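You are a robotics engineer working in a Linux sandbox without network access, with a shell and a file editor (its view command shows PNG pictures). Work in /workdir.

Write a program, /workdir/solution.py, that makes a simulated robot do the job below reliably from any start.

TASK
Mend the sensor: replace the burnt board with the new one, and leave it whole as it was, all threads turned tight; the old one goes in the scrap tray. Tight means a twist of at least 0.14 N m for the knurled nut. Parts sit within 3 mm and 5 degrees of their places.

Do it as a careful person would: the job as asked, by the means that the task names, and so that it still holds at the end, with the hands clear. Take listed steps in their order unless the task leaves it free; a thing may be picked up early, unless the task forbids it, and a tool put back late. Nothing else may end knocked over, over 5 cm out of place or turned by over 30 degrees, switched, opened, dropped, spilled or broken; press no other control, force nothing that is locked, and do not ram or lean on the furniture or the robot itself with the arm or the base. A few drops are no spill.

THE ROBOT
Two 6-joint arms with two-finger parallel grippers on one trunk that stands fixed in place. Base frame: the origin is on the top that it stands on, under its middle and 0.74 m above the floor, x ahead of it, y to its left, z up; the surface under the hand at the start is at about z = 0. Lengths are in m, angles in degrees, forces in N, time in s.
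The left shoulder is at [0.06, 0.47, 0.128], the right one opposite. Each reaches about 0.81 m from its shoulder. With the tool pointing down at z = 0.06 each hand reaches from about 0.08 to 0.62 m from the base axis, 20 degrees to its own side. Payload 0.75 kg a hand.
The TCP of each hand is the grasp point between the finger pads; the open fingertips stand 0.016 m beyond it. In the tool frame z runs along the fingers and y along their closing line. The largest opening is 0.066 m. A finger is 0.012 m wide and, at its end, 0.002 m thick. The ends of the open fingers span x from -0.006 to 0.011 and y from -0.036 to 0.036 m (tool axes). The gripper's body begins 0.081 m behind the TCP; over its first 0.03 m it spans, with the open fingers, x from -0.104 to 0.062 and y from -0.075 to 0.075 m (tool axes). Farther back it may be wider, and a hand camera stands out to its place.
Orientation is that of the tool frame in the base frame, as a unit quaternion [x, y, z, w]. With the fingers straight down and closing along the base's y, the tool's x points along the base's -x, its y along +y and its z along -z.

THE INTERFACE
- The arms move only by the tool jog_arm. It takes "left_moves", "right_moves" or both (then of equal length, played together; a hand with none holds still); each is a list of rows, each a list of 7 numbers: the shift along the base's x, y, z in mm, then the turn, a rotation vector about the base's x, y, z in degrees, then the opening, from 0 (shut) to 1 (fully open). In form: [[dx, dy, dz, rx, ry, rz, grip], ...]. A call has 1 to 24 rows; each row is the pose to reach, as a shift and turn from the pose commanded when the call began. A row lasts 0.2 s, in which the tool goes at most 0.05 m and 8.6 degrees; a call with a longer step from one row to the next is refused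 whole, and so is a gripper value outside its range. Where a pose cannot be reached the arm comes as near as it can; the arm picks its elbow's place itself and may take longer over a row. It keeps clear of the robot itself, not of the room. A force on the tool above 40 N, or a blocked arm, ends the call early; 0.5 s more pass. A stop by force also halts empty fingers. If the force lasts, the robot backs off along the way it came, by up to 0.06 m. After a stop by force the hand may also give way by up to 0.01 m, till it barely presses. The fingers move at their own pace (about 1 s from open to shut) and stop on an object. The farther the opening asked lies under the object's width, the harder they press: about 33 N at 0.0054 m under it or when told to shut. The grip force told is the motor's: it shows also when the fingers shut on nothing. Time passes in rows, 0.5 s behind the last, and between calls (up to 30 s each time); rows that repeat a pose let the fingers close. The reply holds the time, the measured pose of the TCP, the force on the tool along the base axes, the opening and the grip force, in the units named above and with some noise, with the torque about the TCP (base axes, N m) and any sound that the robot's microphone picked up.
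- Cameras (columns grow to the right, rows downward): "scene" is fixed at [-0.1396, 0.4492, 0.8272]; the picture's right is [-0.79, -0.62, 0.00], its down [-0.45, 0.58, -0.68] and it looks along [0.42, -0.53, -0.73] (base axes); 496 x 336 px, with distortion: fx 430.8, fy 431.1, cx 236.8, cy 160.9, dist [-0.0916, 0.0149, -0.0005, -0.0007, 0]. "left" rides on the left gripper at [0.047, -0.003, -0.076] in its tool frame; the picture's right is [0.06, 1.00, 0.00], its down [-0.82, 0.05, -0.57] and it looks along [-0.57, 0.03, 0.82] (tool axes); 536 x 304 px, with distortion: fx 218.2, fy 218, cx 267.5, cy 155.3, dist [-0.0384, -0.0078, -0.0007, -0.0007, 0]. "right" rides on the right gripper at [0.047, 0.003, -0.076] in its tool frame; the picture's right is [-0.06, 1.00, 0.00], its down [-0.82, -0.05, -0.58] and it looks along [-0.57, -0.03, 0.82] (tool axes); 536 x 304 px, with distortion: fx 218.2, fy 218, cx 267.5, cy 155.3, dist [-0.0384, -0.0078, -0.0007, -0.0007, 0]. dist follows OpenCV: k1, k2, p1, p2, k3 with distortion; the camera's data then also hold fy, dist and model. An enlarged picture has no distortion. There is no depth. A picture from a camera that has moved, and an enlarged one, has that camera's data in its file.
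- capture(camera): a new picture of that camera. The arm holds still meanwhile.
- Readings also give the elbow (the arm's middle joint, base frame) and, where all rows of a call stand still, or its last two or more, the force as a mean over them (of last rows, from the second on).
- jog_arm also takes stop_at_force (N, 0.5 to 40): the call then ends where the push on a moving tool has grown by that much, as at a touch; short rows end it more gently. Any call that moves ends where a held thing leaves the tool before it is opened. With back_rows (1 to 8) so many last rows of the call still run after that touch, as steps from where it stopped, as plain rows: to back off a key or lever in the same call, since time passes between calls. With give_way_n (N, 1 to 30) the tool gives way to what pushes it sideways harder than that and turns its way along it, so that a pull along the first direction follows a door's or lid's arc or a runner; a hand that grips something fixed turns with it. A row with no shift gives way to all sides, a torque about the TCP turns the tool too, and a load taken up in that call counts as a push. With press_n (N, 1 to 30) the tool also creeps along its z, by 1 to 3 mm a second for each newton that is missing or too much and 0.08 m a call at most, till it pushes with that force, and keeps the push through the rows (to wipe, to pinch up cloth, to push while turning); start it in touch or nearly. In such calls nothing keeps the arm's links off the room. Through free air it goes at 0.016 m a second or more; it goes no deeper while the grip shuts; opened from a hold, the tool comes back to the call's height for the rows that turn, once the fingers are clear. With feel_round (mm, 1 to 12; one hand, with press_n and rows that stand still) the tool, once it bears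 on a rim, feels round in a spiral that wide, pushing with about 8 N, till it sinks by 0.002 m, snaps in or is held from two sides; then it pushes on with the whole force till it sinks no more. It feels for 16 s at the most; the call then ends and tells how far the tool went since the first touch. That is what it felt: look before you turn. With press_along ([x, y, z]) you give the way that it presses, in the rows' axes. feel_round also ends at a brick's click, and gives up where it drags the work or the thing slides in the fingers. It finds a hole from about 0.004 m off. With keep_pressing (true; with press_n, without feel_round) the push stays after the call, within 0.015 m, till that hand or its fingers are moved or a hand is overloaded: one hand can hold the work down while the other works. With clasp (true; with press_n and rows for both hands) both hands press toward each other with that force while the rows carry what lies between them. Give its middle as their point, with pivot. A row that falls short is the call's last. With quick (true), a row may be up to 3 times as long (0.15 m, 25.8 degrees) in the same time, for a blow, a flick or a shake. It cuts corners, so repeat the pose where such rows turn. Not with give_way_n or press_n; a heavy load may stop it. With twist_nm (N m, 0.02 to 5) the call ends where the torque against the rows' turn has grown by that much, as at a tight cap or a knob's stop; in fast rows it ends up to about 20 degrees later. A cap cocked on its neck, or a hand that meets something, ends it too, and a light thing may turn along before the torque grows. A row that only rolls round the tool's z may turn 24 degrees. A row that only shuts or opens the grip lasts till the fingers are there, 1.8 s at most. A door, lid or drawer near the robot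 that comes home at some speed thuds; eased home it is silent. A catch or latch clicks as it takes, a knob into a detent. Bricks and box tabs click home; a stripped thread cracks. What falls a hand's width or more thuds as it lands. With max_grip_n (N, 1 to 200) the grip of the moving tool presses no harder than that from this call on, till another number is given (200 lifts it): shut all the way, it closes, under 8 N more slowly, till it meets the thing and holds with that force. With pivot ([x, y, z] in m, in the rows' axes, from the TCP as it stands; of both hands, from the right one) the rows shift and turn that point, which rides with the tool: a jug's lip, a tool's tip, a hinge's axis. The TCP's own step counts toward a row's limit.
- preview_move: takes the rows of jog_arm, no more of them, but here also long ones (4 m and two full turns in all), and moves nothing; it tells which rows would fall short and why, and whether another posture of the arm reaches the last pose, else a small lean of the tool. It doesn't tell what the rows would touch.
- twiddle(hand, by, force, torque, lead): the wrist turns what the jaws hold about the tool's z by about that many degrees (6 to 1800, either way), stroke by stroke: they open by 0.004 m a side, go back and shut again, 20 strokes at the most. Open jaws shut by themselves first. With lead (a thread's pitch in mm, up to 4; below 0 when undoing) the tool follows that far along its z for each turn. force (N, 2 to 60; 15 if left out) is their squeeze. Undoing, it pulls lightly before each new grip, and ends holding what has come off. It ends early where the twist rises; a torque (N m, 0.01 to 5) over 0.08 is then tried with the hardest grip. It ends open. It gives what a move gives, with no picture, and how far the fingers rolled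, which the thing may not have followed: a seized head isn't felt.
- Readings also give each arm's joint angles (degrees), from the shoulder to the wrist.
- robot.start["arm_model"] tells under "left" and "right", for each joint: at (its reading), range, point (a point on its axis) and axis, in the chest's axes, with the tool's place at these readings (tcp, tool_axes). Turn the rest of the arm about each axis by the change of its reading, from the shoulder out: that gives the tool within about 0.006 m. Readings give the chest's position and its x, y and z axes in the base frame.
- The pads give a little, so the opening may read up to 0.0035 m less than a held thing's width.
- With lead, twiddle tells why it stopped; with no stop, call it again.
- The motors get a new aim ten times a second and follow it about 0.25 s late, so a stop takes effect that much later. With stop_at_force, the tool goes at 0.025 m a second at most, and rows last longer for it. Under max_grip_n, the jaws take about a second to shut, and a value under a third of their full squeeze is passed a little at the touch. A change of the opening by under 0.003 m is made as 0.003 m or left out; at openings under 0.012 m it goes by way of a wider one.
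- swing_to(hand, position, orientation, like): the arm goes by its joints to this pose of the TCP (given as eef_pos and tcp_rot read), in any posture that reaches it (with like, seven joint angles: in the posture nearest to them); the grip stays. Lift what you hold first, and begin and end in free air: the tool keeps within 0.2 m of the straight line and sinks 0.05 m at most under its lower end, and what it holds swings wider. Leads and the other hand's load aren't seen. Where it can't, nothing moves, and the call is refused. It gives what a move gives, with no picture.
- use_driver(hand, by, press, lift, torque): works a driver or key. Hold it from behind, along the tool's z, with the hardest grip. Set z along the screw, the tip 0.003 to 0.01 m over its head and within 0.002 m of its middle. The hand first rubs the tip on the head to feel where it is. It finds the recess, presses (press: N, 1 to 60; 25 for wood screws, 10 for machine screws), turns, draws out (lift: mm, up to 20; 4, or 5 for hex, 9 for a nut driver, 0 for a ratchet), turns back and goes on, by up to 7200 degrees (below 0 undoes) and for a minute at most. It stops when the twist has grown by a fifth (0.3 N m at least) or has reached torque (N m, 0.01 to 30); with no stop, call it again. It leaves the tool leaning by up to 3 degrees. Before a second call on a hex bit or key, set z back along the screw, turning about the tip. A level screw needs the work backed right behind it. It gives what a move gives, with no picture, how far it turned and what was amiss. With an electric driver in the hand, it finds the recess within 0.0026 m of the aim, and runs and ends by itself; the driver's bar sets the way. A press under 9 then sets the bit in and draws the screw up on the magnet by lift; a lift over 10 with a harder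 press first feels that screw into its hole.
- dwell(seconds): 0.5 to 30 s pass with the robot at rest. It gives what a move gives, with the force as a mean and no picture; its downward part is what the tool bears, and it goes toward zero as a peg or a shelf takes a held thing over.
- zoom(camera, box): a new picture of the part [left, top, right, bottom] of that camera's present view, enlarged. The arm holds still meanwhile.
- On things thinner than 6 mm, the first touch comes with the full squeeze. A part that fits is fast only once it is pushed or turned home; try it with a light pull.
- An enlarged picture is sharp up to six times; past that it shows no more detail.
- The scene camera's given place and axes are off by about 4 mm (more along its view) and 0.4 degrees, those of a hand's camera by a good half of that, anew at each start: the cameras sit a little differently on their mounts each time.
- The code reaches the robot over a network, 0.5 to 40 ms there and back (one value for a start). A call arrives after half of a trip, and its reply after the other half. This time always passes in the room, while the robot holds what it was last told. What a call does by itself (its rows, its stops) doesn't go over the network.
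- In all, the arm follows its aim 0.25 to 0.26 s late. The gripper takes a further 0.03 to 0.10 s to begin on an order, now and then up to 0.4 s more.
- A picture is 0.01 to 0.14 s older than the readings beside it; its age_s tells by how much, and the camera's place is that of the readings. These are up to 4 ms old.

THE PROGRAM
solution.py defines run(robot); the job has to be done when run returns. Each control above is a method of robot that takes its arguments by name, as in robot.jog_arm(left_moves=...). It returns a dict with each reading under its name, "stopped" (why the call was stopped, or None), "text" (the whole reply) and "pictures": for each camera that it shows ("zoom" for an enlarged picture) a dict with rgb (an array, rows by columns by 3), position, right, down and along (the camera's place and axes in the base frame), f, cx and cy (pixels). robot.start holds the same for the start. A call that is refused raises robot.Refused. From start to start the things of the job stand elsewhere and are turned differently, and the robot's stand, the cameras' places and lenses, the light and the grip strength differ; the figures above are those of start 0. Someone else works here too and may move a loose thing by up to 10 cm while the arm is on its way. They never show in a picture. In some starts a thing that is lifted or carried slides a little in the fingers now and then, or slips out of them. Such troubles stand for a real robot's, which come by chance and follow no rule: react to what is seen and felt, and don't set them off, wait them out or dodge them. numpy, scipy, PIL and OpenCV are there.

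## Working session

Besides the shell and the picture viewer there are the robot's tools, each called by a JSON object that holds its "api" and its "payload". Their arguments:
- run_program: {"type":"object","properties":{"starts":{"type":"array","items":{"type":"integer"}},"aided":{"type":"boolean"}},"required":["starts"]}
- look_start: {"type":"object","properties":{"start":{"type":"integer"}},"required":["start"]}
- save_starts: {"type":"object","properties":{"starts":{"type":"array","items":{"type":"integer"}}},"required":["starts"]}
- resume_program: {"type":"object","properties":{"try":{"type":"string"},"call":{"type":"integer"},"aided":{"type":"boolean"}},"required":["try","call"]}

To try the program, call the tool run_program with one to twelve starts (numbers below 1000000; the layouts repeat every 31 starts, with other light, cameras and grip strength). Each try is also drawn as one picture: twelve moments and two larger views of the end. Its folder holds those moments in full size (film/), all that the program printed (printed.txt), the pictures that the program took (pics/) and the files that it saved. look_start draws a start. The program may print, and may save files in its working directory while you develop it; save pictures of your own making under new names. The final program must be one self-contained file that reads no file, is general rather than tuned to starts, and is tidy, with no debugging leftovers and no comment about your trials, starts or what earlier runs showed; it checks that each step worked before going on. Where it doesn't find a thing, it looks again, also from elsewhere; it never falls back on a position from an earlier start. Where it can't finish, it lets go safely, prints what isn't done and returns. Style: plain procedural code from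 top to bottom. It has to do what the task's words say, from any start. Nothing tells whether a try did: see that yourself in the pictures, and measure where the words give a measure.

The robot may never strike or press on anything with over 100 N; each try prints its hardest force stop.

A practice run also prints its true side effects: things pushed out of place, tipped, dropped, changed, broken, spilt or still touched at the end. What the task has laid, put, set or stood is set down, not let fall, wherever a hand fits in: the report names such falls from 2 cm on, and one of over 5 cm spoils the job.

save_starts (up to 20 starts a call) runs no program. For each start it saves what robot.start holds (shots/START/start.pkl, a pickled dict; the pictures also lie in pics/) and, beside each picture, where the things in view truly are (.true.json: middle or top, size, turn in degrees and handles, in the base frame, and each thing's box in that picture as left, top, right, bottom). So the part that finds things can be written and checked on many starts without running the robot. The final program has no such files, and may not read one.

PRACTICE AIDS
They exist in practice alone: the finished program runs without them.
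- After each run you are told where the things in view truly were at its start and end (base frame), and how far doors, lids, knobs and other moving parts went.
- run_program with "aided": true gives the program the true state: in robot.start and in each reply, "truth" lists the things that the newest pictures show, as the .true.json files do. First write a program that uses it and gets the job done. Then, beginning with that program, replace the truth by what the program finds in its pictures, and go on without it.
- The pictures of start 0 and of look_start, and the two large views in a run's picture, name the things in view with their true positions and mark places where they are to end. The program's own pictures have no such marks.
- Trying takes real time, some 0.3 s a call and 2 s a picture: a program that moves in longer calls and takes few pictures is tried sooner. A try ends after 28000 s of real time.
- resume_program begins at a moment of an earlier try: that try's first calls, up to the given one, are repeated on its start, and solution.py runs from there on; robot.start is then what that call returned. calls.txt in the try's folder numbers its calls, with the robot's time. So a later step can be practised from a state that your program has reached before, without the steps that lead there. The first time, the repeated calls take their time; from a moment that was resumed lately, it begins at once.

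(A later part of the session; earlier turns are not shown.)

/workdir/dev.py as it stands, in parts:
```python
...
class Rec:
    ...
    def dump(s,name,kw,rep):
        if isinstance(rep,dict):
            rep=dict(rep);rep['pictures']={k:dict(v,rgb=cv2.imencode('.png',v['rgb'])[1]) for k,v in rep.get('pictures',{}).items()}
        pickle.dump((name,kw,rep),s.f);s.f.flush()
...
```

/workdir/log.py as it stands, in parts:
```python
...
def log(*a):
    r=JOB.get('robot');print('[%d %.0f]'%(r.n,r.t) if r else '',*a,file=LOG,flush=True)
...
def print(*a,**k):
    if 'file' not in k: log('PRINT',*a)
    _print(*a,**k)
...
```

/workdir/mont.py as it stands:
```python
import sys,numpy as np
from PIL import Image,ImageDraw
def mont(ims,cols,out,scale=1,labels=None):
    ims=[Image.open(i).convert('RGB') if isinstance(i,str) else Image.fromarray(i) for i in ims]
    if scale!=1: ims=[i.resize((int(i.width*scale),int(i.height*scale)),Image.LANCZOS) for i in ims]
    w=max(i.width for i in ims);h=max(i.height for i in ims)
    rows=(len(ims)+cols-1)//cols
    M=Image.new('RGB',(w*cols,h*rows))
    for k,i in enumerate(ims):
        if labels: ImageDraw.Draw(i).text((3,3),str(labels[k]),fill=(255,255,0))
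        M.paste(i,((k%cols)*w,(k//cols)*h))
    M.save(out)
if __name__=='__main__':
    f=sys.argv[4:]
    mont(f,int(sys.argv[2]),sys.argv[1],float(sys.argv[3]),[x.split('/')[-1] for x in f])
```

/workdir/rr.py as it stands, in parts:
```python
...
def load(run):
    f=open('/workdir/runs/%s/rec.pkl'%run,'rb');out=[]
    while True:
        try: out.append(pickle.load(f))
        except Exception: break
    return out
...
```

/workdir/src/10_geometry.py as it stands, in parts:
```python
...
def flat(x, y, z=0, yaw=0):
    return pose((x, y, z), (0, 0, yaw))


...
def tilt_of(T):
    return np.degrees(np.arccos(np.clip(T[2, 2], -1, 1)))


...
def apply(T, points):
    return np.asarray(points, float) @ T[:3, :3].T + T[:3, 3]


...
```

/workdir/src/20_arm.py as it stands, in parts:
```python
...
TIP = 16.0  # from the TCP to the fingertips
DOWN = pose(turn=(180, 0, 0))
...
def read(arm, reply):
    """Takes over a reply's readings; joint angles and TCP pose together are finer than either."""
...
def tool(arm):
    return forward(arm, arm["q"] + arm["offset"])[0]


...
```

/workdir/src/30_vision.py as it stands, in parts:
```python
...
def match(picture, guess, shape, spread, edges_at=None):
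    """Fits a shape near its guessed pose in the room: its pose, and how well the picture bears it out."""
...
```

```bash
cd /workdir && cat > t34.py <<'E'
from lib import *
import re,os,sys
from multiprocessing import Pool
def one(run):
    out=[]
    try:
        L=open('runs/%s/log.txt'%run).read().split('\n')
        jobs=sorted(glob.glob('runs/%s/job*_*.pkl'%run),key=lambda f:int(f.split('_')[-1][:-4]))
        if not jobs or 'job0_0' not in jobs[0]: return out
        R=rr.load(run)
    except Exception as e: return out
    calls=[int(f.split('_')[-1][:-4]) for f in jobs]
    sensor=None;events=[]
    for i,l in enumerate(L):
        m=re.match(r'\[(\d+) \d+\]  located (\w+) sensor \(([^)]*)\)',l)
        if m: sensor=(m[2],np.array(m[3].split(),float))
        m=re.match(r'\[(\d+) \d+\]   down \(([^)]*)\) open (\d+)',l)
        if m and sensor and float(m[2].split()[2])<60:
            for x in L[i+1:i+9]:
                e=re.match(r'\[(\d+) \d+\] (  shut|PRINT Trying again: (.*)| drew)',x)
                if e: events.append((int(m[1]),int(e[1]),int(m[3]),e[3] or 'ok',sensor));break
    for a,b,op,res,(side,s) in events:
        k=min([j for j,c in enumerate(calls) if c>=a] or [len(calls)-1]);job=pickle.load(open(jobs[k],'rb'))[1]
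        hand='left' if 'left_moves' in R[b][1] else 'right'
        arm=job['arms'][hand=='right'];n=b if 'met' in res or 'stopped' in res else b-2
        read(arm,R[n][2]);T=tool(arm)
        S=flat(*s)
        studs=apply(inv(T),apply(S,[(38,0,82),(-38,0,82)]));studs[:,2]=TIP-studs[:,2]
        st=studs[np.argmin(norm(studs[:,:2],axis=1))]
        out.append((run,n,hand==side,op,res[:22],st.round(0).tolist(),round(tilt_of(T@DOWN)),arm['force'].round().tolist(),R[n][2][hand+'_torque'],round(T[2,3]-TIP,1)))
    return out
if __name__=='__main__':
    runs=[os.path.basename(r) for r in sorted(glob.glob('runs/0[345]*_start*')) if os.path.exists(r+'/log.txt')]
    with Pool(4) as p: E=sum(p.map(one,runs),[])
    pickle.dump(E,open('tmp/env.pkl','wb'));print(len(runs),len(E))
    for e in E:
        x,y,h=e[5]
        if 'met' in e[4] or 'stopped' in e[4] or abs(y)<85 and -75<x<65: print(*e)
E
time python3 t34.py | cut -c1-170
```

```text
131 1162
035_start11 376 True 66 ok [34.0, 0.0, 48.0] 0 [1.0, 10.0, -3.0] [0.12, -0.05, 0.03] 33.8
035_start11 406 True 66 ok [35.0, 0.0, 60.0] 0 [1.0, 2.0, -4.0] [-0.23, -0.02, 0.04] 22.1
035_start12 367 True 66 ok [35.0, -0.0, 48.0] 0 [-0.0, -2.0, 3.0] [0.19, 0.01, 0.01] 34.1
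035_start12 389 True 66 ok [35.0, 0.0, 60.0] 0 [2.0, -2.0, 4.0] [0.13, -0.01, -0.02] 21.6
035_start12 798 True 42 ok [-41.0, -67.0, 78.0] 0 [-0.0, 1.0, -5.0] [0.08, -0.03, -0.05] 5.4
035_start14 349 True 66 ok [36.0, -0.0, 48.0] 0 [1.0, -1.0, -4.0] [0.08, -0.06, 0.03] 34.5
035_start14 380 True 66 ok [35.0, 1.0, 59.0] 1 [-1.0, -2.0, 2.0] [0.23, 0.03, -0.03] 23.0
035_start15 343 True 66 ok [35.0, 0.0, 49.0] 0 [1.0, -1.0, 2.0] [-0.06, -0.01, 0.03] 33.7
035_start2 344 True 66 ok [35.0, 0.0, 48.0] 1 [2.0, 3.0, -4.0] [-0.02, 0.08, -0.05] 34.6
035_start2 371 True 66 ok [35.0, -0.0, 60.0] 1 [2.0, 4.0, -2.0] [-0.2, 0.08, -0.01] 22.6
035_start20 368 True 66 ok [35.0, -1.0, 48.0] 0 [1.0, -1.0, 3.0] [0.18, 0.07, 0.01] 34.7
035_start20 392 True 66 ok [36.0, 1.0, 60.0] 0 [2.0, -4.0, -4.0] [-0.02, 0.07, -0.02] 22.1
035_start20 485 True 66 the fingers met someth [-156.0, 106.0, 65.0] 1 [-5.0, 12.0, 37.0] [1.1, -0.69, 0.33] 14.0
035_start20 634 True 42 ok [-55.0, -59.0, 77.0] 0 [-5.0, 4.0, 1.0] [-0.14, -0.1, -0.02] 4.9
035_start23 408 True 66 ok [35.0, -0.0, 48.0] 0 [1.0, -2.0, 2.0] [0.21, 0.19, 0.01] 34.5
035_start23 433 True 66 ok [34.0, -0.0, 60.0] 0 [-0.0, 1.0, -4.0] [-0.22, -0.04, 0.01] 22.1
035_start23 716 True 42 ok [-49.0, 83.0, 77.0] 0 [1.0, -1.0, 3.0] [0.25, 0.03, -0.05] 5.1
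035_start6 331 True 66 ok [35.0, -1.0, 49.0] 0 [1.0, 2.0, 3.0] [-0.18, -0.02, 0.05] 33.8
035_start6 357 True 66 ok [35.0, 0.0, 60.0] 0 [1.0, 1.0, 4.0] [-0.19, -0.01, 0.05] 22.2
035_start6 573 True 42 ok [-57.0, 79.0, 77.0] 0 [1.0, 1.0, 3.0] [-0.14, 0.12, -0.03] 4.8
035_start6 735 True 42 ok [-54.0, 84.0, 78.0] 0 [0.0, 1.0, -4.0] [-0.11, 0.12, -0.05] 4.6
035_start7 392 True 66 ok [34.0, 0.0, 48.0] 0 [1.0, -2.0, -3.0] [0.13, 0.17, -0.01] 34.4
035_start9 326 True 66 ok [36.0, -1.0, 48.0] 0 [1.0, -2.0, 4.0] [0.19, 0.04, -0.03] 35.0
035_start9 347 True 66 ok [35.0, -1.0, 59.0] 0 [0.0, -2.0, 3.0] [0.18, -0.04, -0.05] 24.0
035_start9 490 True 66 ok [60.0, -83.0, 80.0] 0 [1.0, -2.0, 2.0] [-0.13, -0.15, -0.07] 2.4
035_start9 507 True 66 ok [63.0, -84.0, 80.0] 0 [1.0, -2.0, 3.0] [0.17, 0.06, -0.07] 2.9
035_start9 621 True 42 ok [-72.0, 74.0, 77.0] 0 [0.0, -1.0, 4.0] [0.14, -0.05, -0.06] 5.5
036_start1 383 True 66 ok [35.0, 0.0, 49.0] 0 [0.0, 1.0, -3.0] [-0.15, -0.18, -0.01] 34.2
036_start1 406 True 66 ok [34.0, -0.0, 60.0] 0 [-0.0, 0.0, 6.0] [0.26, -0.09, -0.03] 22.1
036_start10 325 True 66 ok [35.0, -1.0, 36.0] 0 [-1.0, -2.0, -3.0] [0.18, -0.04, -0.03] 43.2
036_start10 346 True 66 ok [34.0, -0.0, 49.0] 0 [1.0, 1.0, 2.0] [-0.17, 0.1, -0.02] 33.5
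036_start10 377 True 66 ok [35.0, 0.0, 59.0] 0 [1.0, 1.0, 4.0] [-0.18, 0.1, -0.03] 22.2
036_start10 843 True 42 ok [-68.0, 75.0, 78.0] 0 [-0.0, -1.0, 2.0] [0.15, -0.11, -0.02] 3.8
036_start15 407 True 66 ok [36.0, -0.0, 49.0] 1 [1.0, -1.0, -4.0] [-0.12, -0.05, 0.01] 33.1
036_start15 429 True 66 ok [35.0, 1.0, 59.0] 0 [0.0, -1.0, 3.0] [0.18, 0.02, -0.02] 23.4
036_start18 381 True 66 ok [35.0, 1.0, 49.0] 0 [1.0, 2.0, 3.0] [-0.17, 0.01, 0.01] 34.3
036_start18 411 True 66 ok [35.0, 1.0, 59.0] 0 [1.0, 3.0, -4.0] [0.21, 0.01, -0.03] 23.7
036_start18 650 True 42 ok [-38.0, 84.0, 78.0] 1 [1.0, 4.0, -1.0] [0.15, -0.12, 0.04] 6.3
036_start19 335 True 66 ok [35.0, 1.0, 49.0] 0 [0.0, -1.0, 4.0] [0.24, -0.03, 0.02] 34.0
036_start19 356 True 66 ok [35.0, 0.0, 59.0] 0 [-1.0, -1.0, 2.0] [0.25, 0.05, -0.02] 23.5
036_start21 390 True 66 ok [35.0, 0.0, 47.0] 0 [0.0, -4.0, 2.0] [0.22, 0.01, 0.01] 34.1
036_start21 436 True 66 ok [36.0, 1.0, 59.0] 0 [2.0, 4.0, 6.0] [-0.15, -0.32, 0.14] 20.8
036_start24 360 True 66 ok [35.0, 0.0, 47.0] 0 [0.0, 0.0, 3.0] [0.23, 0.11, 0.02] 35.1
036_start24 383 True 66 ok [35.0, 1.0, 61.0] 0 [0.0, -3.0, -4.0] [-0.19, -0.11, -0.01] 21.9
036_start24 628 True 42 ok [-70.0, 71.0, 75.0] 1 [-0.0, 2.0, 3.0] [0.18, 0.07, 0.02] 5.5
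036_start27 377 True 66 ok [35.0, 0.0, 48.0] 0 [1.0, -2.0, 3.0] [0.13, 0.11, -0.02] 33.6
036_start27 405 True 66 ok [35.0, -0.0, 60.0] 0 [0.0, 0.0, 3.0] [-0.1, 0.11, 0.0] 23.0
036_start27 432 True 66 ok [36.0, 1.0, 59.0] 0 [0.0, 2.0, -3.0] [0.14, 0.0, -0.02] 23.5
036_start27 626 True 66 ok [-66.0, -81.0, 81.0] 0 [-0.0, 0.0, -5.0] [-0.04, 0.06, 0.01] -0.2
036_start28 335 True 66 ok [34.0, 1.0, 49.0] 1 [1.0, -2.0, 3.0] [0.16, 0.18, 0.01] 32.9
036_start28 359 True 66 ok [36.0, 0.0, 60.0] 0 [-2.0, 1.0, 4.0] [-0.29, -0.13, -0.02] 21.5
036_start28 618 True 42 ok [-73.0, 71.0, 78.0] 0 [-1.0, -2.0, 2.0] [-0.18, -0.07, -0.04] 3.8
036_start30 397 True 66 ok [36.0, 0.0, 48.0] 0 [1.0, 0.0, 2.0] [-0.16, -0.06, 0.01] 33.5
036_start30 424 True 66 ok [35.0, 0.0, 59.0] 0 [0.0, 2.0, 3.0] [-0.19, 0.13, -0.03] 23.7
036_start7 402 True 66 ok [35.0, 0.0, 49.0] 0 [2.0, -1.0, 2.0] [0.14, 0.14, 0.03] 34.4
036_start7 428 True 66 ok [34.0, 0.0, 60.0] 1 [1.0, -2.0, -4.0] [-0.15, -0.06, 0.02] 22.9
036_start7 712 True 42 ok [-70.0, -56.0, 76.0] 0 [1.0, -1.0, -5.0] [-0.15, -0.06, 0.01] 5.5
036_start8 382 True 66 ok [35.0, 0.0, 49.0] 0 [-0.0, 3.0, 3.0] [-0.22, 0.02, 0.04] 34.4
036_start8 412 True 66 ok [35.0, 1.0, 59.0] 0 [2.0, 2.0, 5.0] [0.13, -0.26, 0.15] 23.1
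037_start310 334 True 66 ok [36.0, -0.0, 48.0] 0 [1.0, -2.0, -3.0] [0.15, 0.1, 0.02] 33.7
037_start310 358 True 66 ok [35.0, 0.0, 60.0] 0 [1.0, -5.0, -3.0] [-0.11, -0.06, 0.0] 21.7
037_start310 638 True 42 ok [-62.0, 77.0, 78.0] 0 [0.0, 0.0, 3.0] [0.22, 0.02, -0.02] 4.5
037_start312 374 True 66 ok [35.0, -1.0, 48.0] 0 [0.0, 1.0, 3.0] [-0.25, 0.04, 0.07] 33.4
037_start312 406 True 66 ok [35.0, -0.0, 60.0] 1 [0.0, 2.0, 1.0] [0.21, -0.09, -0.02] 21.0
037_start313 368 True 66 ok [35.0, 1.0, 48.0] 0 [0.0, -2.0, 4.0] [0.14, 0.11, 0.02] 33.2
037_start313 413 True 66 ok [36.0, -0.0, 59.0] 1 [3.0, 11.0, 13.0] [-0.08, 0.43, -0.12] 23.3
037_start313 744 True 42 ok [-59.0, -55.0, 76.0] 0 [-0.0, 0.0, -4.0] [0.07, -0.03, -0.03] 5.1
037_start314 369 True 66 ok [35.0, -1.0, 48.0] 0 [1.0, 0.0, 3.0] [0.22, -0.12, 0.01] 34.6
037_start314 400 True 66 ok [35.0, 0.0, 58.0] 0 [1.0, -2.0, 20.0] [-0.97, -0.28, -0.12] 22.1
037_start314 625 True 42 ok [-71.0, 70.0, 78.0] 0 [-2.0, -3.0, 2.0] [0.12, -0.03, 0.01] 4.7
037_start314 809 True 42 ok [-67.0, 78.0, 77.0] 0 [1.0, 0.0, 4.0] [-0.15, 0.09, -0.06] 5.0
037_start315 336 True 66 ok [35.0, -0.0, 48.0] 0 [-1.0, -1.0, -4.0] [-0.12, 0.02, 0.01] 34.6
037_start315 362 True 66 ok [36.0, 0.0, 60.0] 0 [0.0, 2.0, 3.0] [-0.22, 0.13, -0.04] 22.6
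037_start319 345 True 66 ok [35.0, 1.0, 49.0] 0 [0.0, 1.0, -5.0] [-0.18, -0.06, -0.02] 33.6
037_start319 369 True 66 ok [35.0, 1.0, 60.0] 0 [0.0, -2.0, 4.0] [0.19, 0.09, 0.05] 22.5
037_start319 608 True 42 ok [-73.0, 76.0, 76.0] 0 [1.0, -1.0, 3.0] [0.1, 0.03, 0.03] 5.8
037_start323 378 True 66 ok [35.0, 0.0, 47.0] 0 [1.0, 1.0, 3.0] [-0.13, 0.18, -0.03] 35.6
037_start323 409 True 66 ok [35.0, -0.0, 59.0] 0 [3.0, 7.0, -2.0] [0.18, -0.21, 0.04] 23.7
037_start326 362 True 66 ok [35.0, 0.0, 48.0] 0 [0.0, -1.0, 4.0] [0.17, 0.1, 0.04] 34.4
037_start326 386 True 66 ok [35.0, 0.0, 60.0] 0 [-1.0, 3.0, 0.0] [0.09, -0.08, -0.03] 22.3
037_start326 565 True 66 ok [4.0, -83.0, 80.0] 0 [1.0, -2.0, 2.0] [0.12, 0.16, 0.07] 3.4
037_start327 312 True 66 ok [35.0, 0.0, 48.0] 0 [-0.0, -1.0, 4.0] [0.19, 0.02, -0.02] 34.2
037_start327 333 True 66 ok [35.0, 0.0, 59.0] 0 [0.0, -0.0, 4.0] [0.18, 0.02, 0.0] 22.7
037_start327 709 True 42 ok [-1.0, -78.0, 76.0] 0 [0.0, -2.0, 4.0] [0.21, 0.08, -0.07] 6.0
037_start332 317 True 66 ok [35.0, -1.0, 48.0] 0 [0.0, 2.0, 3.0] [-0.21, 0.01, 0.04] 34.8
037_start332 343 True 66 ok [35.0, -0.0, 60.0] 0 [0.0, 2.0, 4.0] [-0.16, 0.12, -0.04] 22.2
037_start336 344 True 66 ok [36.0, -0.0, 47.0] 0 [-1.0, 1.0, 3.0] [-0.17, 0.03, -0.03] 35.6
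037_start336 372 True 66 ok [34.0, 1.0, 59.0] 0 [1.0, 2.0, -1.0] [-0.18, -0.07, 0.08] 22.2
037_start336 757 True 42 ok [58.0, 60.0, 79.0] 0 [1.0, 0.0, 4.0] [-0.18, 0.03, 0.03] 3.2
037_start339 377 True 66 ok [35.0, 1.0, 48.0] 0 [0.0, 0.0, 3.0] [0.15, 0.11, 0.01] 35.2
037_start339 425 True 66 ok [35.0, 0.0, 60.0] 0 [1.0, 0.0, 2.0] [-0.12, 0.12, -0.01] 22.3
040_start332 319 True 66 ok [35.0, 0.0, 49.0] 0 [-1.0, -1.0, -5.0] [0.2, 0.03, -0.01] 34.2
040_start332 344 True 66 ok [35.0, 0.0, 60.0] 0 [0.0, 2.0, 3.0] [-0.25, 0.0, 0.02] 22.8
040_start626 346 True 66 ok [35.0, 0.0, 48.0] 1 [1.0, 1.0, -5.0] [0.2, -0.12, 0.01] 34.4
040_start626 374 True 66 ok [35.0, -1.0, 59.0] 0 [-0.0, -0.0, -3.0] [-0.05, 0.06, -0.01] 23.5
040_start626 788 True 42 ok [-40.0, 84.0, 79.0] 0 [1.0, 2.0, 3.0] [-0.16, 0.13, -0.04] 4.0
040_start626 812 True 42 ok [-54.0, 67.0, 79.0] 0 [-0.0, 2.0, 2.0] [-0.18, 0.0, 0.05] 3.0
040_start628 371 True 66 ok [35.0, 0.0, 48.0] 1 [1.0, 4.0, -1.0] [0.18, -0.09, -0.02] 35.1
040_start628 401 True 66 ok [35.0, -1.0, 60.0] 0 [2.0, 4.0, -1.0] [-0.16, 0.08, 0.0] 21.9
040_start630 354 True 66 ok [35.0, 0.0, 49.0] 0 [0.0, 1.0, 2.0] [-0.24, 0.01, 0.04] 33.9
040_start630 383 True 66 ok [35.0, 1.0, 60.0] 0 [1.0, 2.0, -3.0] [0.21, -0.11, 0.03] 21.2
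040_start630 799 True 42 ok [-68.0, 78.0, 78.0] 0 [1.0, 1.0, 4.0] [-0.19, 0.11, -0.03] 4.1
040_start631 348 True 66 ok [34.0, 0.0, 49.0] 0 [1.0, 5.0, -2.0] [0.03, -0.08, 0.03] 33.7
040_start631 374 True 66 ok [35.0, 1.0, 60.0] 0 [1.0, 1.0, 4.0] [-0.18, -0.02, 0.02] 22.7
040_start631 781 True 31 ok [-59.0, -43.0, 76.0] 0 [-1.0, -4.0, -0.0] [-0.19, -0.02, 0.06] 5.5
040_start632 373 True 66 ok [34.0, -1.0, 48.0] 0 [1.0, -1.0, -3.0] [0.17, 0.06, 0.02] 35.3
040_start632 396 True 66 ok [35.0, 0.0, 60.0] 0 [0.0, 1.0, 2.0] [0.03, 0.04, -0.03] 22.1
040_start632 769 True 42 ok [-52.0, -62.0, 77.0] 0 [2.0, -4.0, -1.0] [-0.14, -0.08, -0.04] 5.3
040_start634 342 True 66 ok [36.0, 0.0, 49.0] 0 [0.0, 4.0, -4.0] [0.23, -0.09, 0.02] 34.2
040_start634 372 True 66 ok [35.0, -1.0, 60.0] 1 [1.0, 6.0, -2.0] [-0.21, 0.09, 0.0] 23.6
040_start640 380 True 66 ok [35.0, 0.0, 49.0] 0 [1.0, -0.0, 4.0] [0.15, 0.11, 0.0] 34.3
040_start640 405 True 66 ok [36.0, 0.0, 60.0] 0 [3.0, -4.0, 3.0] [-0.15, -0.16, -0.04] 22.2
040_start641 345 True 66 ok [35.0, 1.0, 49.0] 1 [0.0, -1.0, -3.0] [0.18, 0.0, 0.0] 35.0
040_start641 391 True 66 ok [35.0, 0.0, 59.0] 0 [2.0, 6.0, -3.0] [-0.19, 0.06, -0.05] 22.3
040_start641 802 True 42 the fingers did not ge [5.0, -79.0, 75.0] 0 [1.0, -0.0, 2.0] [0.09, 0.18, 0.04] 6.9
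040_start641 822 True 29 ok [18.0, -79.0, 77.0] 0 [0.0, -1.0, 3.0] [0.22, 0.03, -0.03] 6.3
040_start643 407 True 66 ok [34.0, -0.0, 48.0] 0 [1.0, -1.0, 3.0] [0.19, 0.2, 0.0] 35.1
040_start643 433 True 66 ok [36.0, 0.0, 59.0] 0 [0.0, -0.0, -4.0] [-0.22, -0.13, 0.01] 22.8
040_start643 691 True 42 ok [-52.0, 82.0, 77.0] 0 [-1.0, -0.0, -5.0] [-0.16, -0.2, -0.02] 5.0
040_start645 344 True 66 ok [35.0, -0.0, 47.0] 0 [0.0, 0.0, 3.0] [-0.16, 0.0, 0.05] 35.2
040_start645 370 True 66 ok [36.0, -0.0, 59.0] 0 [1.0, 2.0, 3.0] [-0.17, 0.08, -0.06] 23.3
040_start649 362 True 66 ok [35.0, 1.0, 48.0] 0 [1.0, -6.0, -3.0] [0.18, 0.01, -0.02] 34.9
040_start649 404 True 66 ok [35.0, 1.0, 59.0] 0 [-2.0, -8.0, 0.0] [0.11, 0.06, 0.0] 22.7
042_start626 359 True 66 ok [-36.0, -1.0, 49.0] 0 [-1.0, -2.0, -4.0] [0.02, -0.07, 0.03] 34.3
042_start626 387 True 66 ok [-35.0, 0.0, 59.0] 0 [-0.0, 2.0, 3.0] [-0.16, 0.12, -0.04] 23.0
042_start626 664 True 42 ok [-74.0, 66.0, 80.0] 1 [-1.0, -2.0, -4.0] [0.15, -0.15, 0.0] 2.9
042_start626 814 True 42 ok [-71.0, 65.0, 79.0] 0 [-0.0, -1.0, -4.0] [-0.23, 0.03, 0.05] 2.9
042_start930 367 True 66 ok [-36.0, 0.0, 49.0] 1 [2.0, -7.0, -3.0] [0.17, 0.06, 0.02] 34.1
042_start930 392 True 66 ok [-36.0, -0.0, 60.0] 0 [-0.0, 0.0, -4.0] [0.16, 0.08, 0.0] 23.5
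042_start932 355 True 66 ok [-36.0, -1.0, 47.0] 0 [0.0, 2.0, 4.0] [-0.24, -0.01, 0.05] 35.1
042_start932 385 True 66 ok [-36.0, 0.0, 59.0] 0 [-1.0, 0.0, 1.0] [0.23, -0.13, -0.03] 22.8
042_start933 358 True 66 ok [-36.0, -0.0, 48.0] 0 [1.0, -2.0, 3.0] [0.16, 0.1, 0.03] 34.4
042_start933 398 True 66 ok [-35.0, 0.0, 60.0] 0 [1.0, 1.0, 3.0] [-0.18, 0.07, -0.04] 23.1
042_start933 642 True 42 ok [-35.0, -67.0, 77.0] 0 [1.0, -1.0, 3.0] [0.22, 0.03, -0.06] 4.9
042_start935 346 True 66 ok [-36.0, 1.0, 48.0] 0 [0.0, 2.0, 4.0] [-0.25, 0.04, -0.02] 34.7
042_start935 374 True 66 ok [-36.0, 1.0, 60.0] 0 [-0.0, -1.0, -3.0] [-0.15, -0.03, 0.05] 22.4
042_start939 331 True 66 ok [-36.0, 0.0, 47.0] 0 [-0.0, -2.0, 4.0] [0.19, 0.0, -0.04] 35.0
042_start939 356 True 66 ok [-35.0, -0.0, 59.0] 1 [1.0, -2.0, -3.0] [0.17, 0.04, 0.01] 23.3
042_start939 569 True 66 ok [47.0, -79.0, 80.0] 0 [-1.0, 1.0, -5.0] [-0.06, 0.01, 0.02] 2.1
042_start939 601 True 42 ok [-66.0, 79.0, 79.0] 1 [0.0, 1.0, -5.0] [-0.12, -0.05, -0.01] 4.5
042_start942 338 True 66 ok [-36.0, 0.0, 49.0] 0 [0.0, -1.0, -3.0] [0.15, 0.02, 0.01] 33.4
042_start942 360 True 66 ok [-36.0, -0.0, 60.0] 0 [0.0, -2.0, 4.0] [0.18, 0.03, 0.0] 22.4
042_start942 743 True 42 ok [-50.0, -62.0, 78.0] 0 [0.0, -1.0, 2.0] [-0.07, -0.04, -0.01] 3.5
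042_start946 331 True 66 ok [-35.0, -0.0, 48.0] 0 [1.0, -0.0, 1.0] [-0.18, 0.01, 0.01] 33.8
042_start946 354 True 66 ok [-35.0, -1.0, 60.0] 0 [0.0, -2.0, -5.0] [-0.17, 0.06, 0.05] 22.7
042_start949 341 True 66 ok [-36.0, -0.0, 49.0] 0 [-0.0, -1.0, 3.0] [0.24, -0.01, -0.02] 33.6
042_start949 364 True 66 ok [-36.0, -1.0, 59.0] 0 [0.0, -1.0, 3.0] [0.14, -0.02, -0.02] 23.7
042_start954 329 True 66 ok [-35.0, 1.0, 48.0] 0 [0.0, -1.0, 3.0] [0.25, 0.0, -0.05] 34.4
042_start954 352 True 66 ok [-37.0, -0.0, 60.0] 0 [1.0, -2.0, 4.0] [0.17, 0.12, 0.02] 22.2
042_start954 583 True 42 ok [-73.0, 70.0, 77.0] 0 [1.0, -2.0, 4.0] [0.18, 0.07, 0.01] 4.6
042_start957 378 True 66 ok [-36.0, 0.0, 48.0] 0 [1.0, 1.0, -4.0] [-0.15, -0.12, -0.01] 32.4
042_start957 405 True 66 ok [-36.0, -0.0, 59.0] 0 [0.0, 1.0, 4.0] [-0.18, -0.06, 0.02] 21.5
044_start1241 341 True 66 ok [-36.0, -0.0, 48.0] 0 [0.0, -2.0, -5.0] [-0.2, 0.01, 0.08] 34.0
044_start1241 363 True 66 ok [-36.0, -0.0, 60.0] 0 [-1.0, 2.0, -3.0] [-0.18, -0.03, 0.01] 22.6
044_start1241 632 True 42 ok [51.0, -81.0, 79.0] 0 [2.0, -2.0, 4.0] [0.2, 0.08, -0.04] 3.3
044_start1244 373 True 66 ok [-36.0, -0.0, 49.0] 0 [2.0, 7.0, -3.0] [0.13, -0.06, -0.01] 33.2
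044_start1244 404 True 66 ok [-35.0, 1.0, 60.0] 0 [0.0, -2.0, -2.0] [-0.18, -0.01, 0.04] 22.1
044_start1244 643 True 42 ok [-69.0, 76.0, 80.0] 0 [1.0, 2.0, -3.0] [-0.17, 0.08, 0.0] 1.5
044_start1247 373 True 66 ok [-35.0, -0.0, 48.0] 0 [0.0, -2.0, 2.0] [0.11, 0.11, 0.03] 34.8
044_start1247 395 True 66 ok [-36.0, -0.0, 60.0] 0 [-1.0, 1.0, 2.0] [0.18, 0.02, 0.0] 22.9
044_start1247 698 True 42 ok [-60.0, -52.0, 79.0] 0 [2.0, -1.0, -5.0] [-0.01, 0.13, 0.01] 3.9
044_start1247 849 True 42 ok [-71.0, 78.0, 78.0] 0 [0.0, -1.0, 3.0] [0.13, 0.1, 0.04] 4.2
044_start1251 349 True 66 ok [-35.0, 0.0, 48.0] 0 [-0.0, 1.0, 3.0] [-0.15, 0.08, -0.02] 34.5
044_start1251 421 True 66 ok [-37.0, -0.0, 60.0] 0 [0.0, 2.0, -2.0] [-0.2, -0.04, 0.03] 22.0
044_start1253 346 True 66 ok [-36.0, -1.0, 48.0] 0 [0.0, -1.0, 3.0] [-0.15, 0.13, -0.01] 34.2
< truncated lines 167-168 >
... 1 [1.0, 5.0, -4.0] [-0.28, -0.01, 0.0] 33.5
044_start1254 361 True 66 ok [-36.0, 1.0, 59.0] 0 [0.0, 2.0, 3.0] [-0.22, -0.02, -0.01] 22.7
044_start1255 423 True 66 ok [-35.0, 0.0, 49.0] 0 [1.0, -2.0, -2.0] [-0.09, -0.11, 0.06] 33.8
044_start1255 450 True 66 ok [-36.0, -0.0, 60.0] 0 [-2.0, 1.0, -2.0] [0.11, 0.1, 0.01] 22.5
044_start1257 318 True 66 ok [-35.0, 0.0, 47.0] 0 [0.0, -1.0, 4.0] [0.2, 0.12, 0.05] 35.5
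044_start1257 340 True 66 ok [-36.0, -0.0, 59.0] 0 [1.0, -1.0, 3.0] [0.2, 0.08, 0.09] 22.9
044_start1257 709 True 42 ok [23.0, -74.0, 78.0] 0 [1.0, -1.0, 4.0] [0.17, 0.13, -0.01] 4.1
044_start1258 359 True 66 ok [-36.0, -2.0, 47.0] 1 [-1.0, -1.0, -4.0] [0.02, -0.1, 0.05] 35.9
044_start1258 406 True 66 ok [-34.0, 2.0, 59.0] 1 [1.0, -2.0, 6.0] [-0.02, -0.35, 0.13] 22.3
044_start1258 773 True 42 ok [-62.0, 75.0, 80.0] 0 [-1.0, 1.0, -5.0] [0.15, 0.01, -0.11] 3.7
044_start1266 337 True 66 ok [-36.0, 0.0, 49.0] 0 [0.0, 1.0, 4.0] [-0.14, 0.08, 0.0] 33.2
044_start1266 365 True 66 ok [-36.0, 1.0, 59.0] 1 [-1.0, -0.0, -6.0] [0.2, -0.07, 0.05] 22.5
044_start1266 755 True 42 ok [59.0, 60.0, 81.0] 0 [0.0, 1.0, 2.0] [-0.17, 0.02, 0.06] 1.5
044_start1268 364 True 66 ok [-36.0, -0.0, 49.0] 1 [3.0, -9.0, -2.0] [0.19, 0.02, -0.08] 33.1
044_start1268 390 True 66 ok [-36.0, 0.0, 58.0] 0 [1.0, -3.0, 2.0] [0.11, 0.1, 0.04] 23.7
044_start1268 438 False 66 ok [-62.0, -82.0, 81.0] 0 [1.0, -4.0, 12.0] [-0.91, 0.11, 0.11] 0.5
044_start1268 800 True 42 ok [-42.0, 82.0, 79.0] 0 [-0.0, -0.0, 1.0] [-0.21, -0.01, 0.02] 3.6
044_start1270 388 True 66 ok [-36.0, 1.0, 49.0] 1 [-2.0, -4.0, -3.0] [-0.11, -0.01, 0.02] 34.4
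044_start1270 413 True 66 ok [-37.0, -0.0, 60.0] 0 [-1.0, -5.0, 1.0] [0.16, -0.04, 0.03] 22.7
045_start1550 371 True 66 ok [-36.0, -0.0, 47.0] 0 [-0.0, 2.0, 2.0] [-0.19, -0.02, 0.02] 35.1
045_start1550 421 True 66 ok [-36.0, -0.0, 60.0] 1 [1.0, 2.0, 5.0] [-0.42, -0.27, -0.01] 21.6
045_start1552 358 True 66 ok [-36.0, -1.0, 48.0] 0 [0.0, 0.0, 3.0] [-0.18, 0.11, 0.02] 33.4
045_start1552 390 True 66 ok [-36.0, -1.0, 60.0] 1 [-0.0, 2.0, 2.0] [0.26, -0.01, -0.05] 21.9
045_start1552 807 True 29 ok [44.0, 63.0, 81.0] 0 [0.0, 1.0, -5.0] [-0.1, 0.02, 0.04] -0.4
045_start1553 362 True 66 ok [-36.0, -0.0, 47.0] 1 [1.0, -4.0, -3.0] [0.14, 0.14, 0.02] 35.8
045_start1553 402 True 66 ok [-36.0, -1.0, 59.0] 1 [1.0, 2.0, 4.0] [-0.16, 0.15, -0.02] 24.0
045_start1553 610 True 42 ok [-36.0, -68.0, 79.0] 0 [1.0, -1.0, 2.0] [0.08, 0.16, 0.03] 3.6
045_start1555 362 True 66 ok [-36.0, -0.0, 49.0] 0 [0.0, 1.0, -4.0] [-0.13, -0.03, 0.03] 34.4
045_start1555 390 True 66 ok [-36.0, 0.0, 60.0] 0 [0.0, 2.0, 4.0] [-0.21, 0.08, -0.02] 23.4
045_start1556 363 True 66 ok [-36.0, 0.0, 50.0] 1 [1.0, 3.0, -2.0] [0.17, -0.03, -0.01] 32.8
045_start1556 395 True 66 ok [-33.0, 2.0, 58.0] 1 [-1.0, -0.0, -2.0] [0.0, 0.06, -0.05] 22.7
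045_start1556 650 True 42 ok [-51.0, 76.0, 80.0] 0 [5.0, 8.0, 6.0] [0.2, -0.53, 0.25] 1.6
045_start1558 328 True 66 ok [-36.0, -0.0, 48.0] 0 [1.0, 1.0, 3.0] [-0.22, 0.0, 0.03] 34.3
045_start1558 357 True 66 ok [-36.0, 0.0, 60.0] 0 [0.0, 1.0, -4.0] [-0.13, -0.06, 0.04] 22.8
045_start1559 321 True 66 ok [-36.0, -0.0, 48.0] 0 [-0.0, -2.0, 4.0] [0.15, 0.08, 0.07] 34.9
045_start1559 344 True 66 ok [-36.0, 0.0, 61.0] 0 [-1.0, 2.0, -5.0] [-0.1, 0.05, 0.05] 22.1
045_start1559 580 True 42 ok [-66.0, 77.0, 78.0] 0 [0.0, 1.0, -7.0] [-0.17, 0.03, 0.05] 4.1
045_start1560 338 True 66 ok [-37.0, 0.0, 49.0] 0 [0.0, -1.0, -4.0] [0.24, 0.05, -0.01] 33.2
045_start1560 365 True 66 ok [-36.0, -0.0, 59.0] 0 [0.0, 1.0, 2.0] [0.13, -0.12, 0.04] 21.9
045_start1560 532 True 66 the fingers met someth [37.0, 105.0, 52.0] 9 [-1.0, -3.0, 35.0] [-1.21, -0.69, -0.15] 25.0
045_start1560 799 True 42 ok [-66.0, 78.0, 78.0] 0 [1.0, 2.0, 4.0] [-0.18, 0.11, -0.03] 3.2
045_start1562 350 True 66 ok [-36.0, -1.0, 48.0] 0 [-0.0, -1.0, 3.0] [0.16, 0.08, 0.0] 35.0
045_start1562 378 True 66 ok [-36.0, -0.0, 60.0] 0 [2.0, -9.0, -1.0] [0.15, -0.02, -0.06] 23.3
045_start1562 643 True 42 ok [-35.0, -69.0, 78.0] 0 [1.0, -1.0, 3.0] [0.09, 0.12, -0.01] 4.7
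045_start1566 319 True 66 ok [59.0, -71.0, 58.0] 4 [0.0, 0.0, 3.0] [0.14, -0.05, -0.06] 17.8
045_start1566 389 True 66 ok [-36.0, -1.0, 47.0] 1 [0.0, -1.0, -4.0] [-0.04, -0.09, -0.06] 35.3
045_start1566 412 True 66 ok [-36.0, 0.0, 59.0] 1 [0.0, -1.0, -5.0] [-0.06, -0.04, 0.0] 23.4
045_start1566 583 True 66 ok [5.0, -83.0, 80.0] 0 [-1.0, 1.0, 1.0] [-0.07, -0.08, -0.05] 1.4
045_start1569 329 True 66 ok [-35.0, -0.0, 48.0] 0 [-1.0, -2.0, 2.0] [0.17, 0.0, -0.04] 33.9
045_start1569 350 True 66 ok [-37.0, -1.0, 60.0] 0 [1.0, -0.0, 4.0] [0.24, 0.07, 0.03] 22.0
045_start1570 354 True 66 ok [-36.0, -0.0, 49.0] 0 [4.0, -4.0, -2.0] [0.09, 0.18, 0.03] 33.8
045_start1570 381 True 66 ok [-35.0, 0.0, 59.0] 0 [5.0, -8.0, -1.0] [0.03, -0.01, 0.0] 23.9
045_start1570 786 True 42 ok [-48.0, -59.0, 78.0] 0 [0.0, -1.0, 4.0] [0.16, 0.13, -0.01] 3.4
048_start1861 351 True 66 ok [-36.0, 1.0, 49.0] 0 [-0.0, -1.0, 4.0] [0.16, 0.1, -0.04] 34.4
048_start1861 372 True 66 ok [-35.0, 1.0, 60.0] 0 [0.0, -2.0, 3.0] [0.15, 0.09, 0.02] 22.0
048_start1866 382 True 66 ok [-36.0, -0.0, 48.0] 0 [0.0, 1.0, 4.0] [-0.18, 0.0, 0.0] 33.1
048_start1866 412 True 66 ok [-37.0, 1.0, 59.0] 0 [-3.0, -11.0, 18.0] [-0.97, -0.14, -0.2] 21.9
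048_start1867 377 True 66 ok [-35.0, -0.0, 49.0] 0 [3.0, -5.0, -2.0] [0.16, 0.02, -0.04] 34.5
048_start1867 399 True 66 ok [-36.0, 1.0, 58.0] 0 [0.0, -2.0, 3.0] [0.2, 0.08, -0.04] 24.0
048_start1867 652 True 42 ok [-60.0, -55.0, 77.0] 0 [0.0, -0.0, 2.0] [-0.13, -0.17, -0.04] 4.4
048_start1867 805 True 42 ok [-68.0, 77.0, 78.0] 0 [2.0, -0.0, 3.0] [0.19, 0.04, -0.03] 3.9
048_start1874 346 True 66 ok [-35.0, -1.0, 48.0] 0 [-1.0, -2.0, -4.0] [0.26, 0.0, -0.02] 34.8
048_start1874 377 True 66 ok [-35.0, 1.0, 59.0] 0 [1.0, 4.0, -2.0] [0.27, 0.03, 0.01] 23.4
048_start1878 401 True 66 ok [-36.0, 0.0, 48.0] 0 [1.0, 1.0, 3.0] [-0.15, 0.07, 0.02] 35.1
048_start1878 427 True 66 ok [-36.0, 0.0, 59.0] 0 [-1.0, 1.0, 9.0] [-0.42, -0.13, -0.04] 21.8
048_start1878 648 True 42 ok [-49.0, 81.0, 80.0] 0 [1.0, 1.0, 4.0] [-0.17, 0.13, -0.01] 2.7
048_start1881 339 True 66 ok [-36.0, -0.0, 48.0] 0 [0.0, -2.0, 3.0] [0.18, -0.04, -0.02] 34.9
048_start1881 380 True 66 ok [-36.0, 1.0, 59.0] 0 [-1.0, 1.0, 3.0] [-0.17, 0.12, 0.01] 22.8
048_start1881 740 True 42 ok [20.0, -79.0, 80.0] 1 [-0.0, -1.0, -4.0] [0.19, 0.0, -0.02] 3.2
048_start1882 363 True 66 ok [-37.0, -1.0, 50.0] 1 [-0.0, -0.0, 2.0] [0.21, -0.07, -0.02] 33.9
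048_start1882 391 True 66 ok [-36.0, -1.0, 59.0] 0 [-0.0, 2.0, 3.0] [-0.21, 0.0, 0.06] 23.9
048_start1883 386 True 66 ok [-37.0, 0.0, 49.0] 0 [-1.0, 1.0, -4.0] [-0.16, -0.2, 0.0] 33.6
048_start1883 407 True 66 ok [-35.0, -1.0, 59.0] 0 [1.0, -1.0, 3.0] [0.12, 0.21, -0.02] 23.0
048_start1883 679 True 42 ok [-45.0, 84.0, 80.0] 0 [0.0, -1.0, 2.0] [-0.14, -0.04, 0.02] 2.4
048_start1884 444 True 66 ok [-36.0, 0.0, 49.0] 1 [2.0, -7.0, -1.0] [0.23, 0.06, -0.05] 32.6
048_start1884 466 True 66 ok [-36.0, -0.0, 61.0] 0 [1.0, -1.0, 1.0] [-0.24, -0.02, 0.09] 20.6
048_start1884 719 True 42 ok [-63.0, 70.0, 77.0] 1 [-1.0, 3.0, 1.0] [-0.21, -0.04, 0.03] 3.7
048_start1885 349 True 66 ok [-36.0, -0.0, 49.0] 1 [-0.0, 0.0, -4.0] [-0.06, -0.06, 0.04] 34.5
048_start1885 374 True 66 ok [-36.0, 0.0, 60.0] 0 [1.0, 2.0, 4.0] [-0.19, 0.12, -0.06] 22.3
048_start1887 411 True 66 ok [-35.0, 1.0, 48.0] 1 [1.0, -2.0, 3.0] [0.18, 0.13, 0.02] 33.3
048_start1887 438 True 66 ok [-36.0, -0.0, 59.0] 0 [0.0, 0.0, 4.0] [-0.2, 0.02, 0.02] 23.6
048_start1889 376 True 66 ok [-36.0, 0.0, 49.0] 0 [-2.0, 7.0, 0.0] [-0.02, 0.09, 0.02] 34.0
048_start1889 425 True 66 ok [-36.0, -1.0, 59.0] 0 [1.0, 1.0, -2.0] [-0.11, 0.03, 0.03] 22.6
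050_start2179 341 True 66 ok [-36.0, 1.0, 48.0] 0 [1.0, -1.0, 3.0] [0.16, 0.0, 0.0] 34.5
050_start2179 368 True 66 ok [-38.0, 2.0, 60.0] 0 [2.0, -4.0, -3.0] [-0.09, -0.01, 0.01] 21.7
050_start2179 639 True 42 ok [-59.0, 78.0, 79.0] 1 [0.0, -2.0, 4.0] [0.18, 0.04, 0.02] 3.5
050_start2182 375 True 66 ok [-36.0, -1.0, 47.0] 0 [0.0, -2.0, 4.0] [0.16, 0.05, -0.03] 35.9
050_start2182 396 True 66 ok [-36.0, -0.0, 59.0] 0 [0.0, -1.0, 4.0] [0.16, -0.01, -0.04] 23.7
050_start2182 636 True 42 ok [-37.0, -68.0, 77.0] 0 [1.0, -2.0, 4.0] [0.13, 0.04, -0.07] 4.5
050_start2186 364 True 66 ok [-36.0, -0.0, 48.0] 0 [0.0, -0.0, 3.0] [0.08, 0.02, 0.03] 34.2
050_start2186 389 True 66 ok [-36.0, -1.0, 60.0] 0 [0.0, -1.0, -5.0] [-0.17, 0.03, 0.06] 22.3
050_start2484 378 True 66 ok [-36.0, 0.0, 49.0] 1 [0.0, 0.0, -2.0] [0.24, -0.12, -0.01] 33.0
050_start2484 407 True 66 ok [-36.0, 0.0, 60.0] 0 [1.0, 1.0, 7.0] [-0.37, -0.12, 0.03] 21.9
050_start2489 354 True 66 ok [-36.0, -0.0, 48.0] 0 [1.0, -2.0, 3.0] [0.17, 0.06, 0.01] 34.7
050_start2489 378 True 66 ok [-36.0, 0.0, 59.0] 1 [0.0, -3.0, -4.0] [-0.14, -0.1, -0.04] 23.1
050_start2489 638 True 42 ok [-64.0, 79.0, 77.0] 0 [-0.0, -2.0, 1.0] [-0.18, 0.05, 0.06] 4.6
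050_start2491 348 True 66 ok [-36.0, 0.0, 49.0] 0 [0.0, 1.0, 4.0] [-0.18, 0.07, -0.05] 33.6
050_start2491 373 True 66 ok [-36.0, -0.0, 59.0] 0 [-0.0, 2.0, 3.0] [-0.22, -0.03, 0.01] 23.1
050_start2495 388 True 66 ok [-35.0, 0.0, 49.0] 1 [2.0, -3.0, -1.0] [0.14, 0.06, -0.04] 33.2
050_start2495 415 True 66 ok [-37.0, -2.0, 58.0] 0 [-4.0, 7.0, 14.0] [0.59, -0.18, 0.29] 21.3
050_start2495 821 True 66 the fingers met someth [-81.0, -107.0, 72.0] 1 [-2.0, 1.0, 19.0] [0.68, -0.28, 0.18] 8.0
050_start2496 364 True 66 ok [-36.0, 0.0, 48.0] 0 [0.0, -2.0, -4.0] [-0.07, 0.04, 0.04] 34.3
050_start2496 386 True 66 ok [-36.0, 0.0, 60.0] 0 [1.0, -1.0, 3.0] [0.13, 0.0, 0.04] 22.2
050_start2497 357 True 66 ok [-36.0, -0.0, 49.0] 1 [1.0, -0.0, -5.0] [-0.2, 0.0, 0.01] 33.5
050_start2497 381 True 66 ok [-37.0, -1.0, 60.0] 0 [0.0, -2.0, 4.0] [0.26, 0.01, 0.02] 20.7
050_start2497 663 True 42 ok [-57.0, -84.0, 77.0] 0 [-0.0, 0.0, 3.0] [0.2, 0.12, -0.03] 4.9
050_start2497 837 True 42 ok [25.0, -74.0, 79.0] 0 [3.0, -4.0, -3.0] [-0.13, -0.17, -0.03] 3.2
050_start2506 349 True 66 ok [-37.0, -0.0, 47.0] 1 [1.0, 4.0, -4.0] [0.19, -0.06, 0.01] 35.4
050_start2506 380 True 66 ok [-35.0, 2.0, 59.0] 0 [-0.0, -0.0, 2.0] [-0.18, 0.09, -0.04] 21.8
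050_start2508 349 True 66 ok [-36.0, 0.0, 49.0] 0 [-0.0, 2.0, -4.0] [-0.16, -0.17, -0.02] 32.4
050_start2508 372 True 66 ok [-35.0, -0.0, 59.0] 0 [1.0, -2.0, 2.0] [0.21, 0.06, 0.0] 22.9
050_start2508 558 True 61 ok [-25.0, -71.0, 53.0] 10 [1.0, -2.0, 3.0] [0.21, 0.04, -0.04] 17.6
050_start2508 814 True 42 ok [-58.0, 73.0, 78.0] 0 [-0.0, 0.0, -6.0] [-0.17, -0.01, 0.06] 3.2
050_start2510 334 True 66 ok [-36.0, -0.0, 48.0] 1 [-1.0, -4.0, -3.0] [0.04, -0.07, 0.06] 34.1
050_start2510 361 True 66 ok [-36.0, -0.0, 60.0] 0 [0.0, 2.0, 5.0] [0.06, -0.08, -0.01] 21.7
051_start2495 336 True 66 the fingers met someth [-26.0, -72.0, 74.0] 0 [-2.0, 5.0, 13.0] [-0.76, 0.21, -0.32] 7.2
051_start2495 452 True 66 ok [-36.0, -1.0, 49.0] 0 [-1.0, -2.0, -2.0] [0.18, 0.02, -0.02] 31.9
051_start2495 475 True 66 ok [-36.0, 0.0, 59.0] 0 [1.0, -1.0, 2.0] [0.16, -0.01, -0.05] 22.0
051_start2495 703 True 66 the fingers met someth [-27.0, -72.0, 75.0] 1 [-2.0, 6.0, 13.0] [-0.75, 0.24, -0.23] 6.1
051_start2495 719 True 59 the fingers met someth [-24.0, -72.0, 69.0] 1 [-4.0, 9.0, 20.0] [-1.18, 0.33, -0.43] 10.9
051_start2495 739 True 61 ok [-47.0, -72.0, 81.0] 0 [0.0, -2.0, 10.0] [-0.08, 0.37, -0.09] 0.4
051_start2791 346 True 66 ok [-36.0, 1.0, 49.0] 0 [-0.0, -2.0, 3.0] [0.17, 0.04, -0.02] 33.6
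051_start2791 373 True 66 ok [-36.0, -0.0, 60.0] 0 [2.0, -5.0, -4.0] [0.01, 0.05, 0.03] 22.0
051_start2796 365 True 66 ok [-36.0, 0.0, 49.0] 0 [0.0, 1.0, -3.0] [-0.19, 0.06, 0.04] 33.9
051_start2796 390 True 66 ok [-37.0, 1.0, 60.0] 0 [0.0, 1.0, 3.0] [-0.14, 0.06, 0.02] 22.0
051_start2796 753 True 42 ok [-69.0, 64.0, 80.0] 0 [-1.0, 2.0, 2.0] [-0.18, 0.02, 0.04] 2.1
051_start2797 374 True 66 ok [-36.0, -0.0, 48.0] 0 [0.0, -2.0, 2.0] [0.16, 0.0, 0.03] 34.5
051_start2797 398 True 66 ok [-36.0, 1.0, 60.0] 0 [1.0, -1.0, -3.0] [-0.24, -0.06, 0.04] 22.2
051_start2797 666 True 42 ok [-60.0, -54.0, 79.0] 0 [2.0, -3.0, -5.0] [-0.12, -0.16, -0.01] 3.2
051_start2797 830 True 42 ok [-70.0, 77.0, 79.0] 0 [2.0, -2.0, -4.0] [0.11, 0.12, 0.01] 2.7
051_start2804 341 True 66 ok [-36.0, -0.0, 48.0] 0 [-1.0, 0.0, 3.0] [-0.08, -0.01, 0.0] 34.2
051_start2804 367 True 66 ok [-36.0, 1.0, 60.0] 0 [2.0, -0.0, 3.0] [0.23, -0.1, 0.04] 21.8
051_start2808 356 True 66 ok [-37.0, -0.0, 49.0] 0 [0.0, -0.0, 2.0] [-0.04, 0.1, -0.05] 34.0
051_start2808 386 True 66 ok [-35.0, -1.0, 59.0] 1 [-0.0, -1.0, -3.0] [-0.15, 0.15, -0.07] 23.2
051_start2808 603 True 42 ok [-63.0, 75.0, 79.0] 0 [0.0, 1.0, 2.0] [-0.18, 0.04, 0.06] 3.3
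051_start2811 342 True 66 ok [-36.0, 0.0, 48.0] 0 [0.0, -2.0, 2.0] [0.19, 0.04, 0.02] 35.2
051_start2811 388 True 66 ok [-36.0, 1.0, 60.0] 0 [4.0, 10.0, -3.0] [-0.21, 0.12, -0.02] 22.5
051_start2811 760 True 42 ok [2.0, -80.0, 78.0] 0 [1.0, -2.0, 3.0] [0.19, 0.07, -0.04] 5.0
051_start2812 316 True 66 ok [-36.0, -1.0, 48.0] 0 [1.0, 2.0, 3.0] [-0.19, 0.09, -0.04] 34.2
051_start2812 342 True 66 ok [-36.0, -1.0, 60.0] 0 [1.0, 2.0, 3.0] [-0.2, 0.03, 0.02] 22.3
051_start2812 405 True 66 ok [52.0, 70.0, 80.0] 0 [0.0, 3.0, 3.0] [-0.2, 0.04, -0.04] 2.6
051_start2812 435 True 66 the fingers met someth [121.0, 1.0, 73.0] 1 [3.0, 4.0, 10.0] [-0.42, 0.08, 0.03] 10.4
051_start2813 384 True 66 ok [-37.0, -0.0, 48.0] 0 [0.0, -2.0, 2.0] [0.14, 0.23, 0.02] 34.1
051_start2813 407 True 66 ok [-36.0, -0.0, 60.0] 1 [6.0, -9.0, 7.0] [0.09, -0.31, -0.03] 21.8
051_start2814 321 True 66 the fingers did not ge [37.0, -83.0, 78.0] 0 [-1.0, 2.0, -3.0] [-0.08, 0.03, 0.03] 5.1
051_start2814 344 True 55 the fingers met someth [55.0, -46.0, 95.0] 27 [-1.0, -2.0, 17.0] [0.53, 0.85, 0.15] 18.9
051_start2814 361 True 55 the fingers met someth [57.0, -46.0, 93.0] 27 [1.0, -4.0, 12.0] [0.48, 0.78, 0.25] 19.3
051_start2814 381 True 53 the fingers met someth [36.0, -49.0, 87.0] 27 [2.0, -4.0, 33.0] [0.63, 1.64, 0.43] 26.5
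051_start2814 397 True 55 the left arm was stopp [17.0, -55.0, 70.0] 24 [0.0, 2.0, 1.0] [-0.1, 0.19, -0.02] 39.3
051_start2814 419 True 55 ok [58.0, -45.0, 100.0] 26 [10.0, -10.0, 14.0] [0.38, 1.16, 0.57] 11.4
051_start2814 468 True 66 ok [-36.0, -0.0, 47.0] 1 [-1.0, 1.0, 3.0] [0.21, -0.01, -0.03] 35.3
051_start2814 488 True 66 ok [-36.0, 0.0, 48.0] 0 [2.0, -6.0, -2.0] [-0.17, 0.0, 0.06] 34.1
051_start2814 515 True 66 ok [-35.0, 0.0, 59.0] 0 [-0.0, 0.0, -3.0] [0.19, -0.02, -0.05] 23.6
051_start2814 797 True 42 ok [-69.0, 64.0, 79.0] 0 [-0.0, -6.0, -2.0] [-0.12, 0.04, 0.09] 3.8
051_start2815 345 True 66 ok [-35.0, 0.0, 49.0] 0 [-0.0, -2.0, -3.0] [0.06, -0.12, 0.02] 33.6
051_start2815 380 True 66 ok [-35.0, 1.0, 59.0] 0 [1.0, 4.0, -4.0] [0.16, -0.07, 0.05] 23.3
051_start2819 366 True 66 ok [-36.0, 0.0, 49.0] 0 [0.0, 1.0, -3.0] [-0.2, -0.1, 0.04] 33.9
051_start2819 412 True 66 ok [-36.0, -1.0, 59.0] 0 [-1.0, 2.0, 2.0] [-0.18, -0.01, 0.03] 23.5
051_start2819 817 True 42 ok [-54.0, -56.0, 79.0] 0 [2.0, 1.0, 2.0] [0.17, 0.03, -0.08] 3.1
real	0m8.586s
user	0m11.165s
sys	0m2.892s
```

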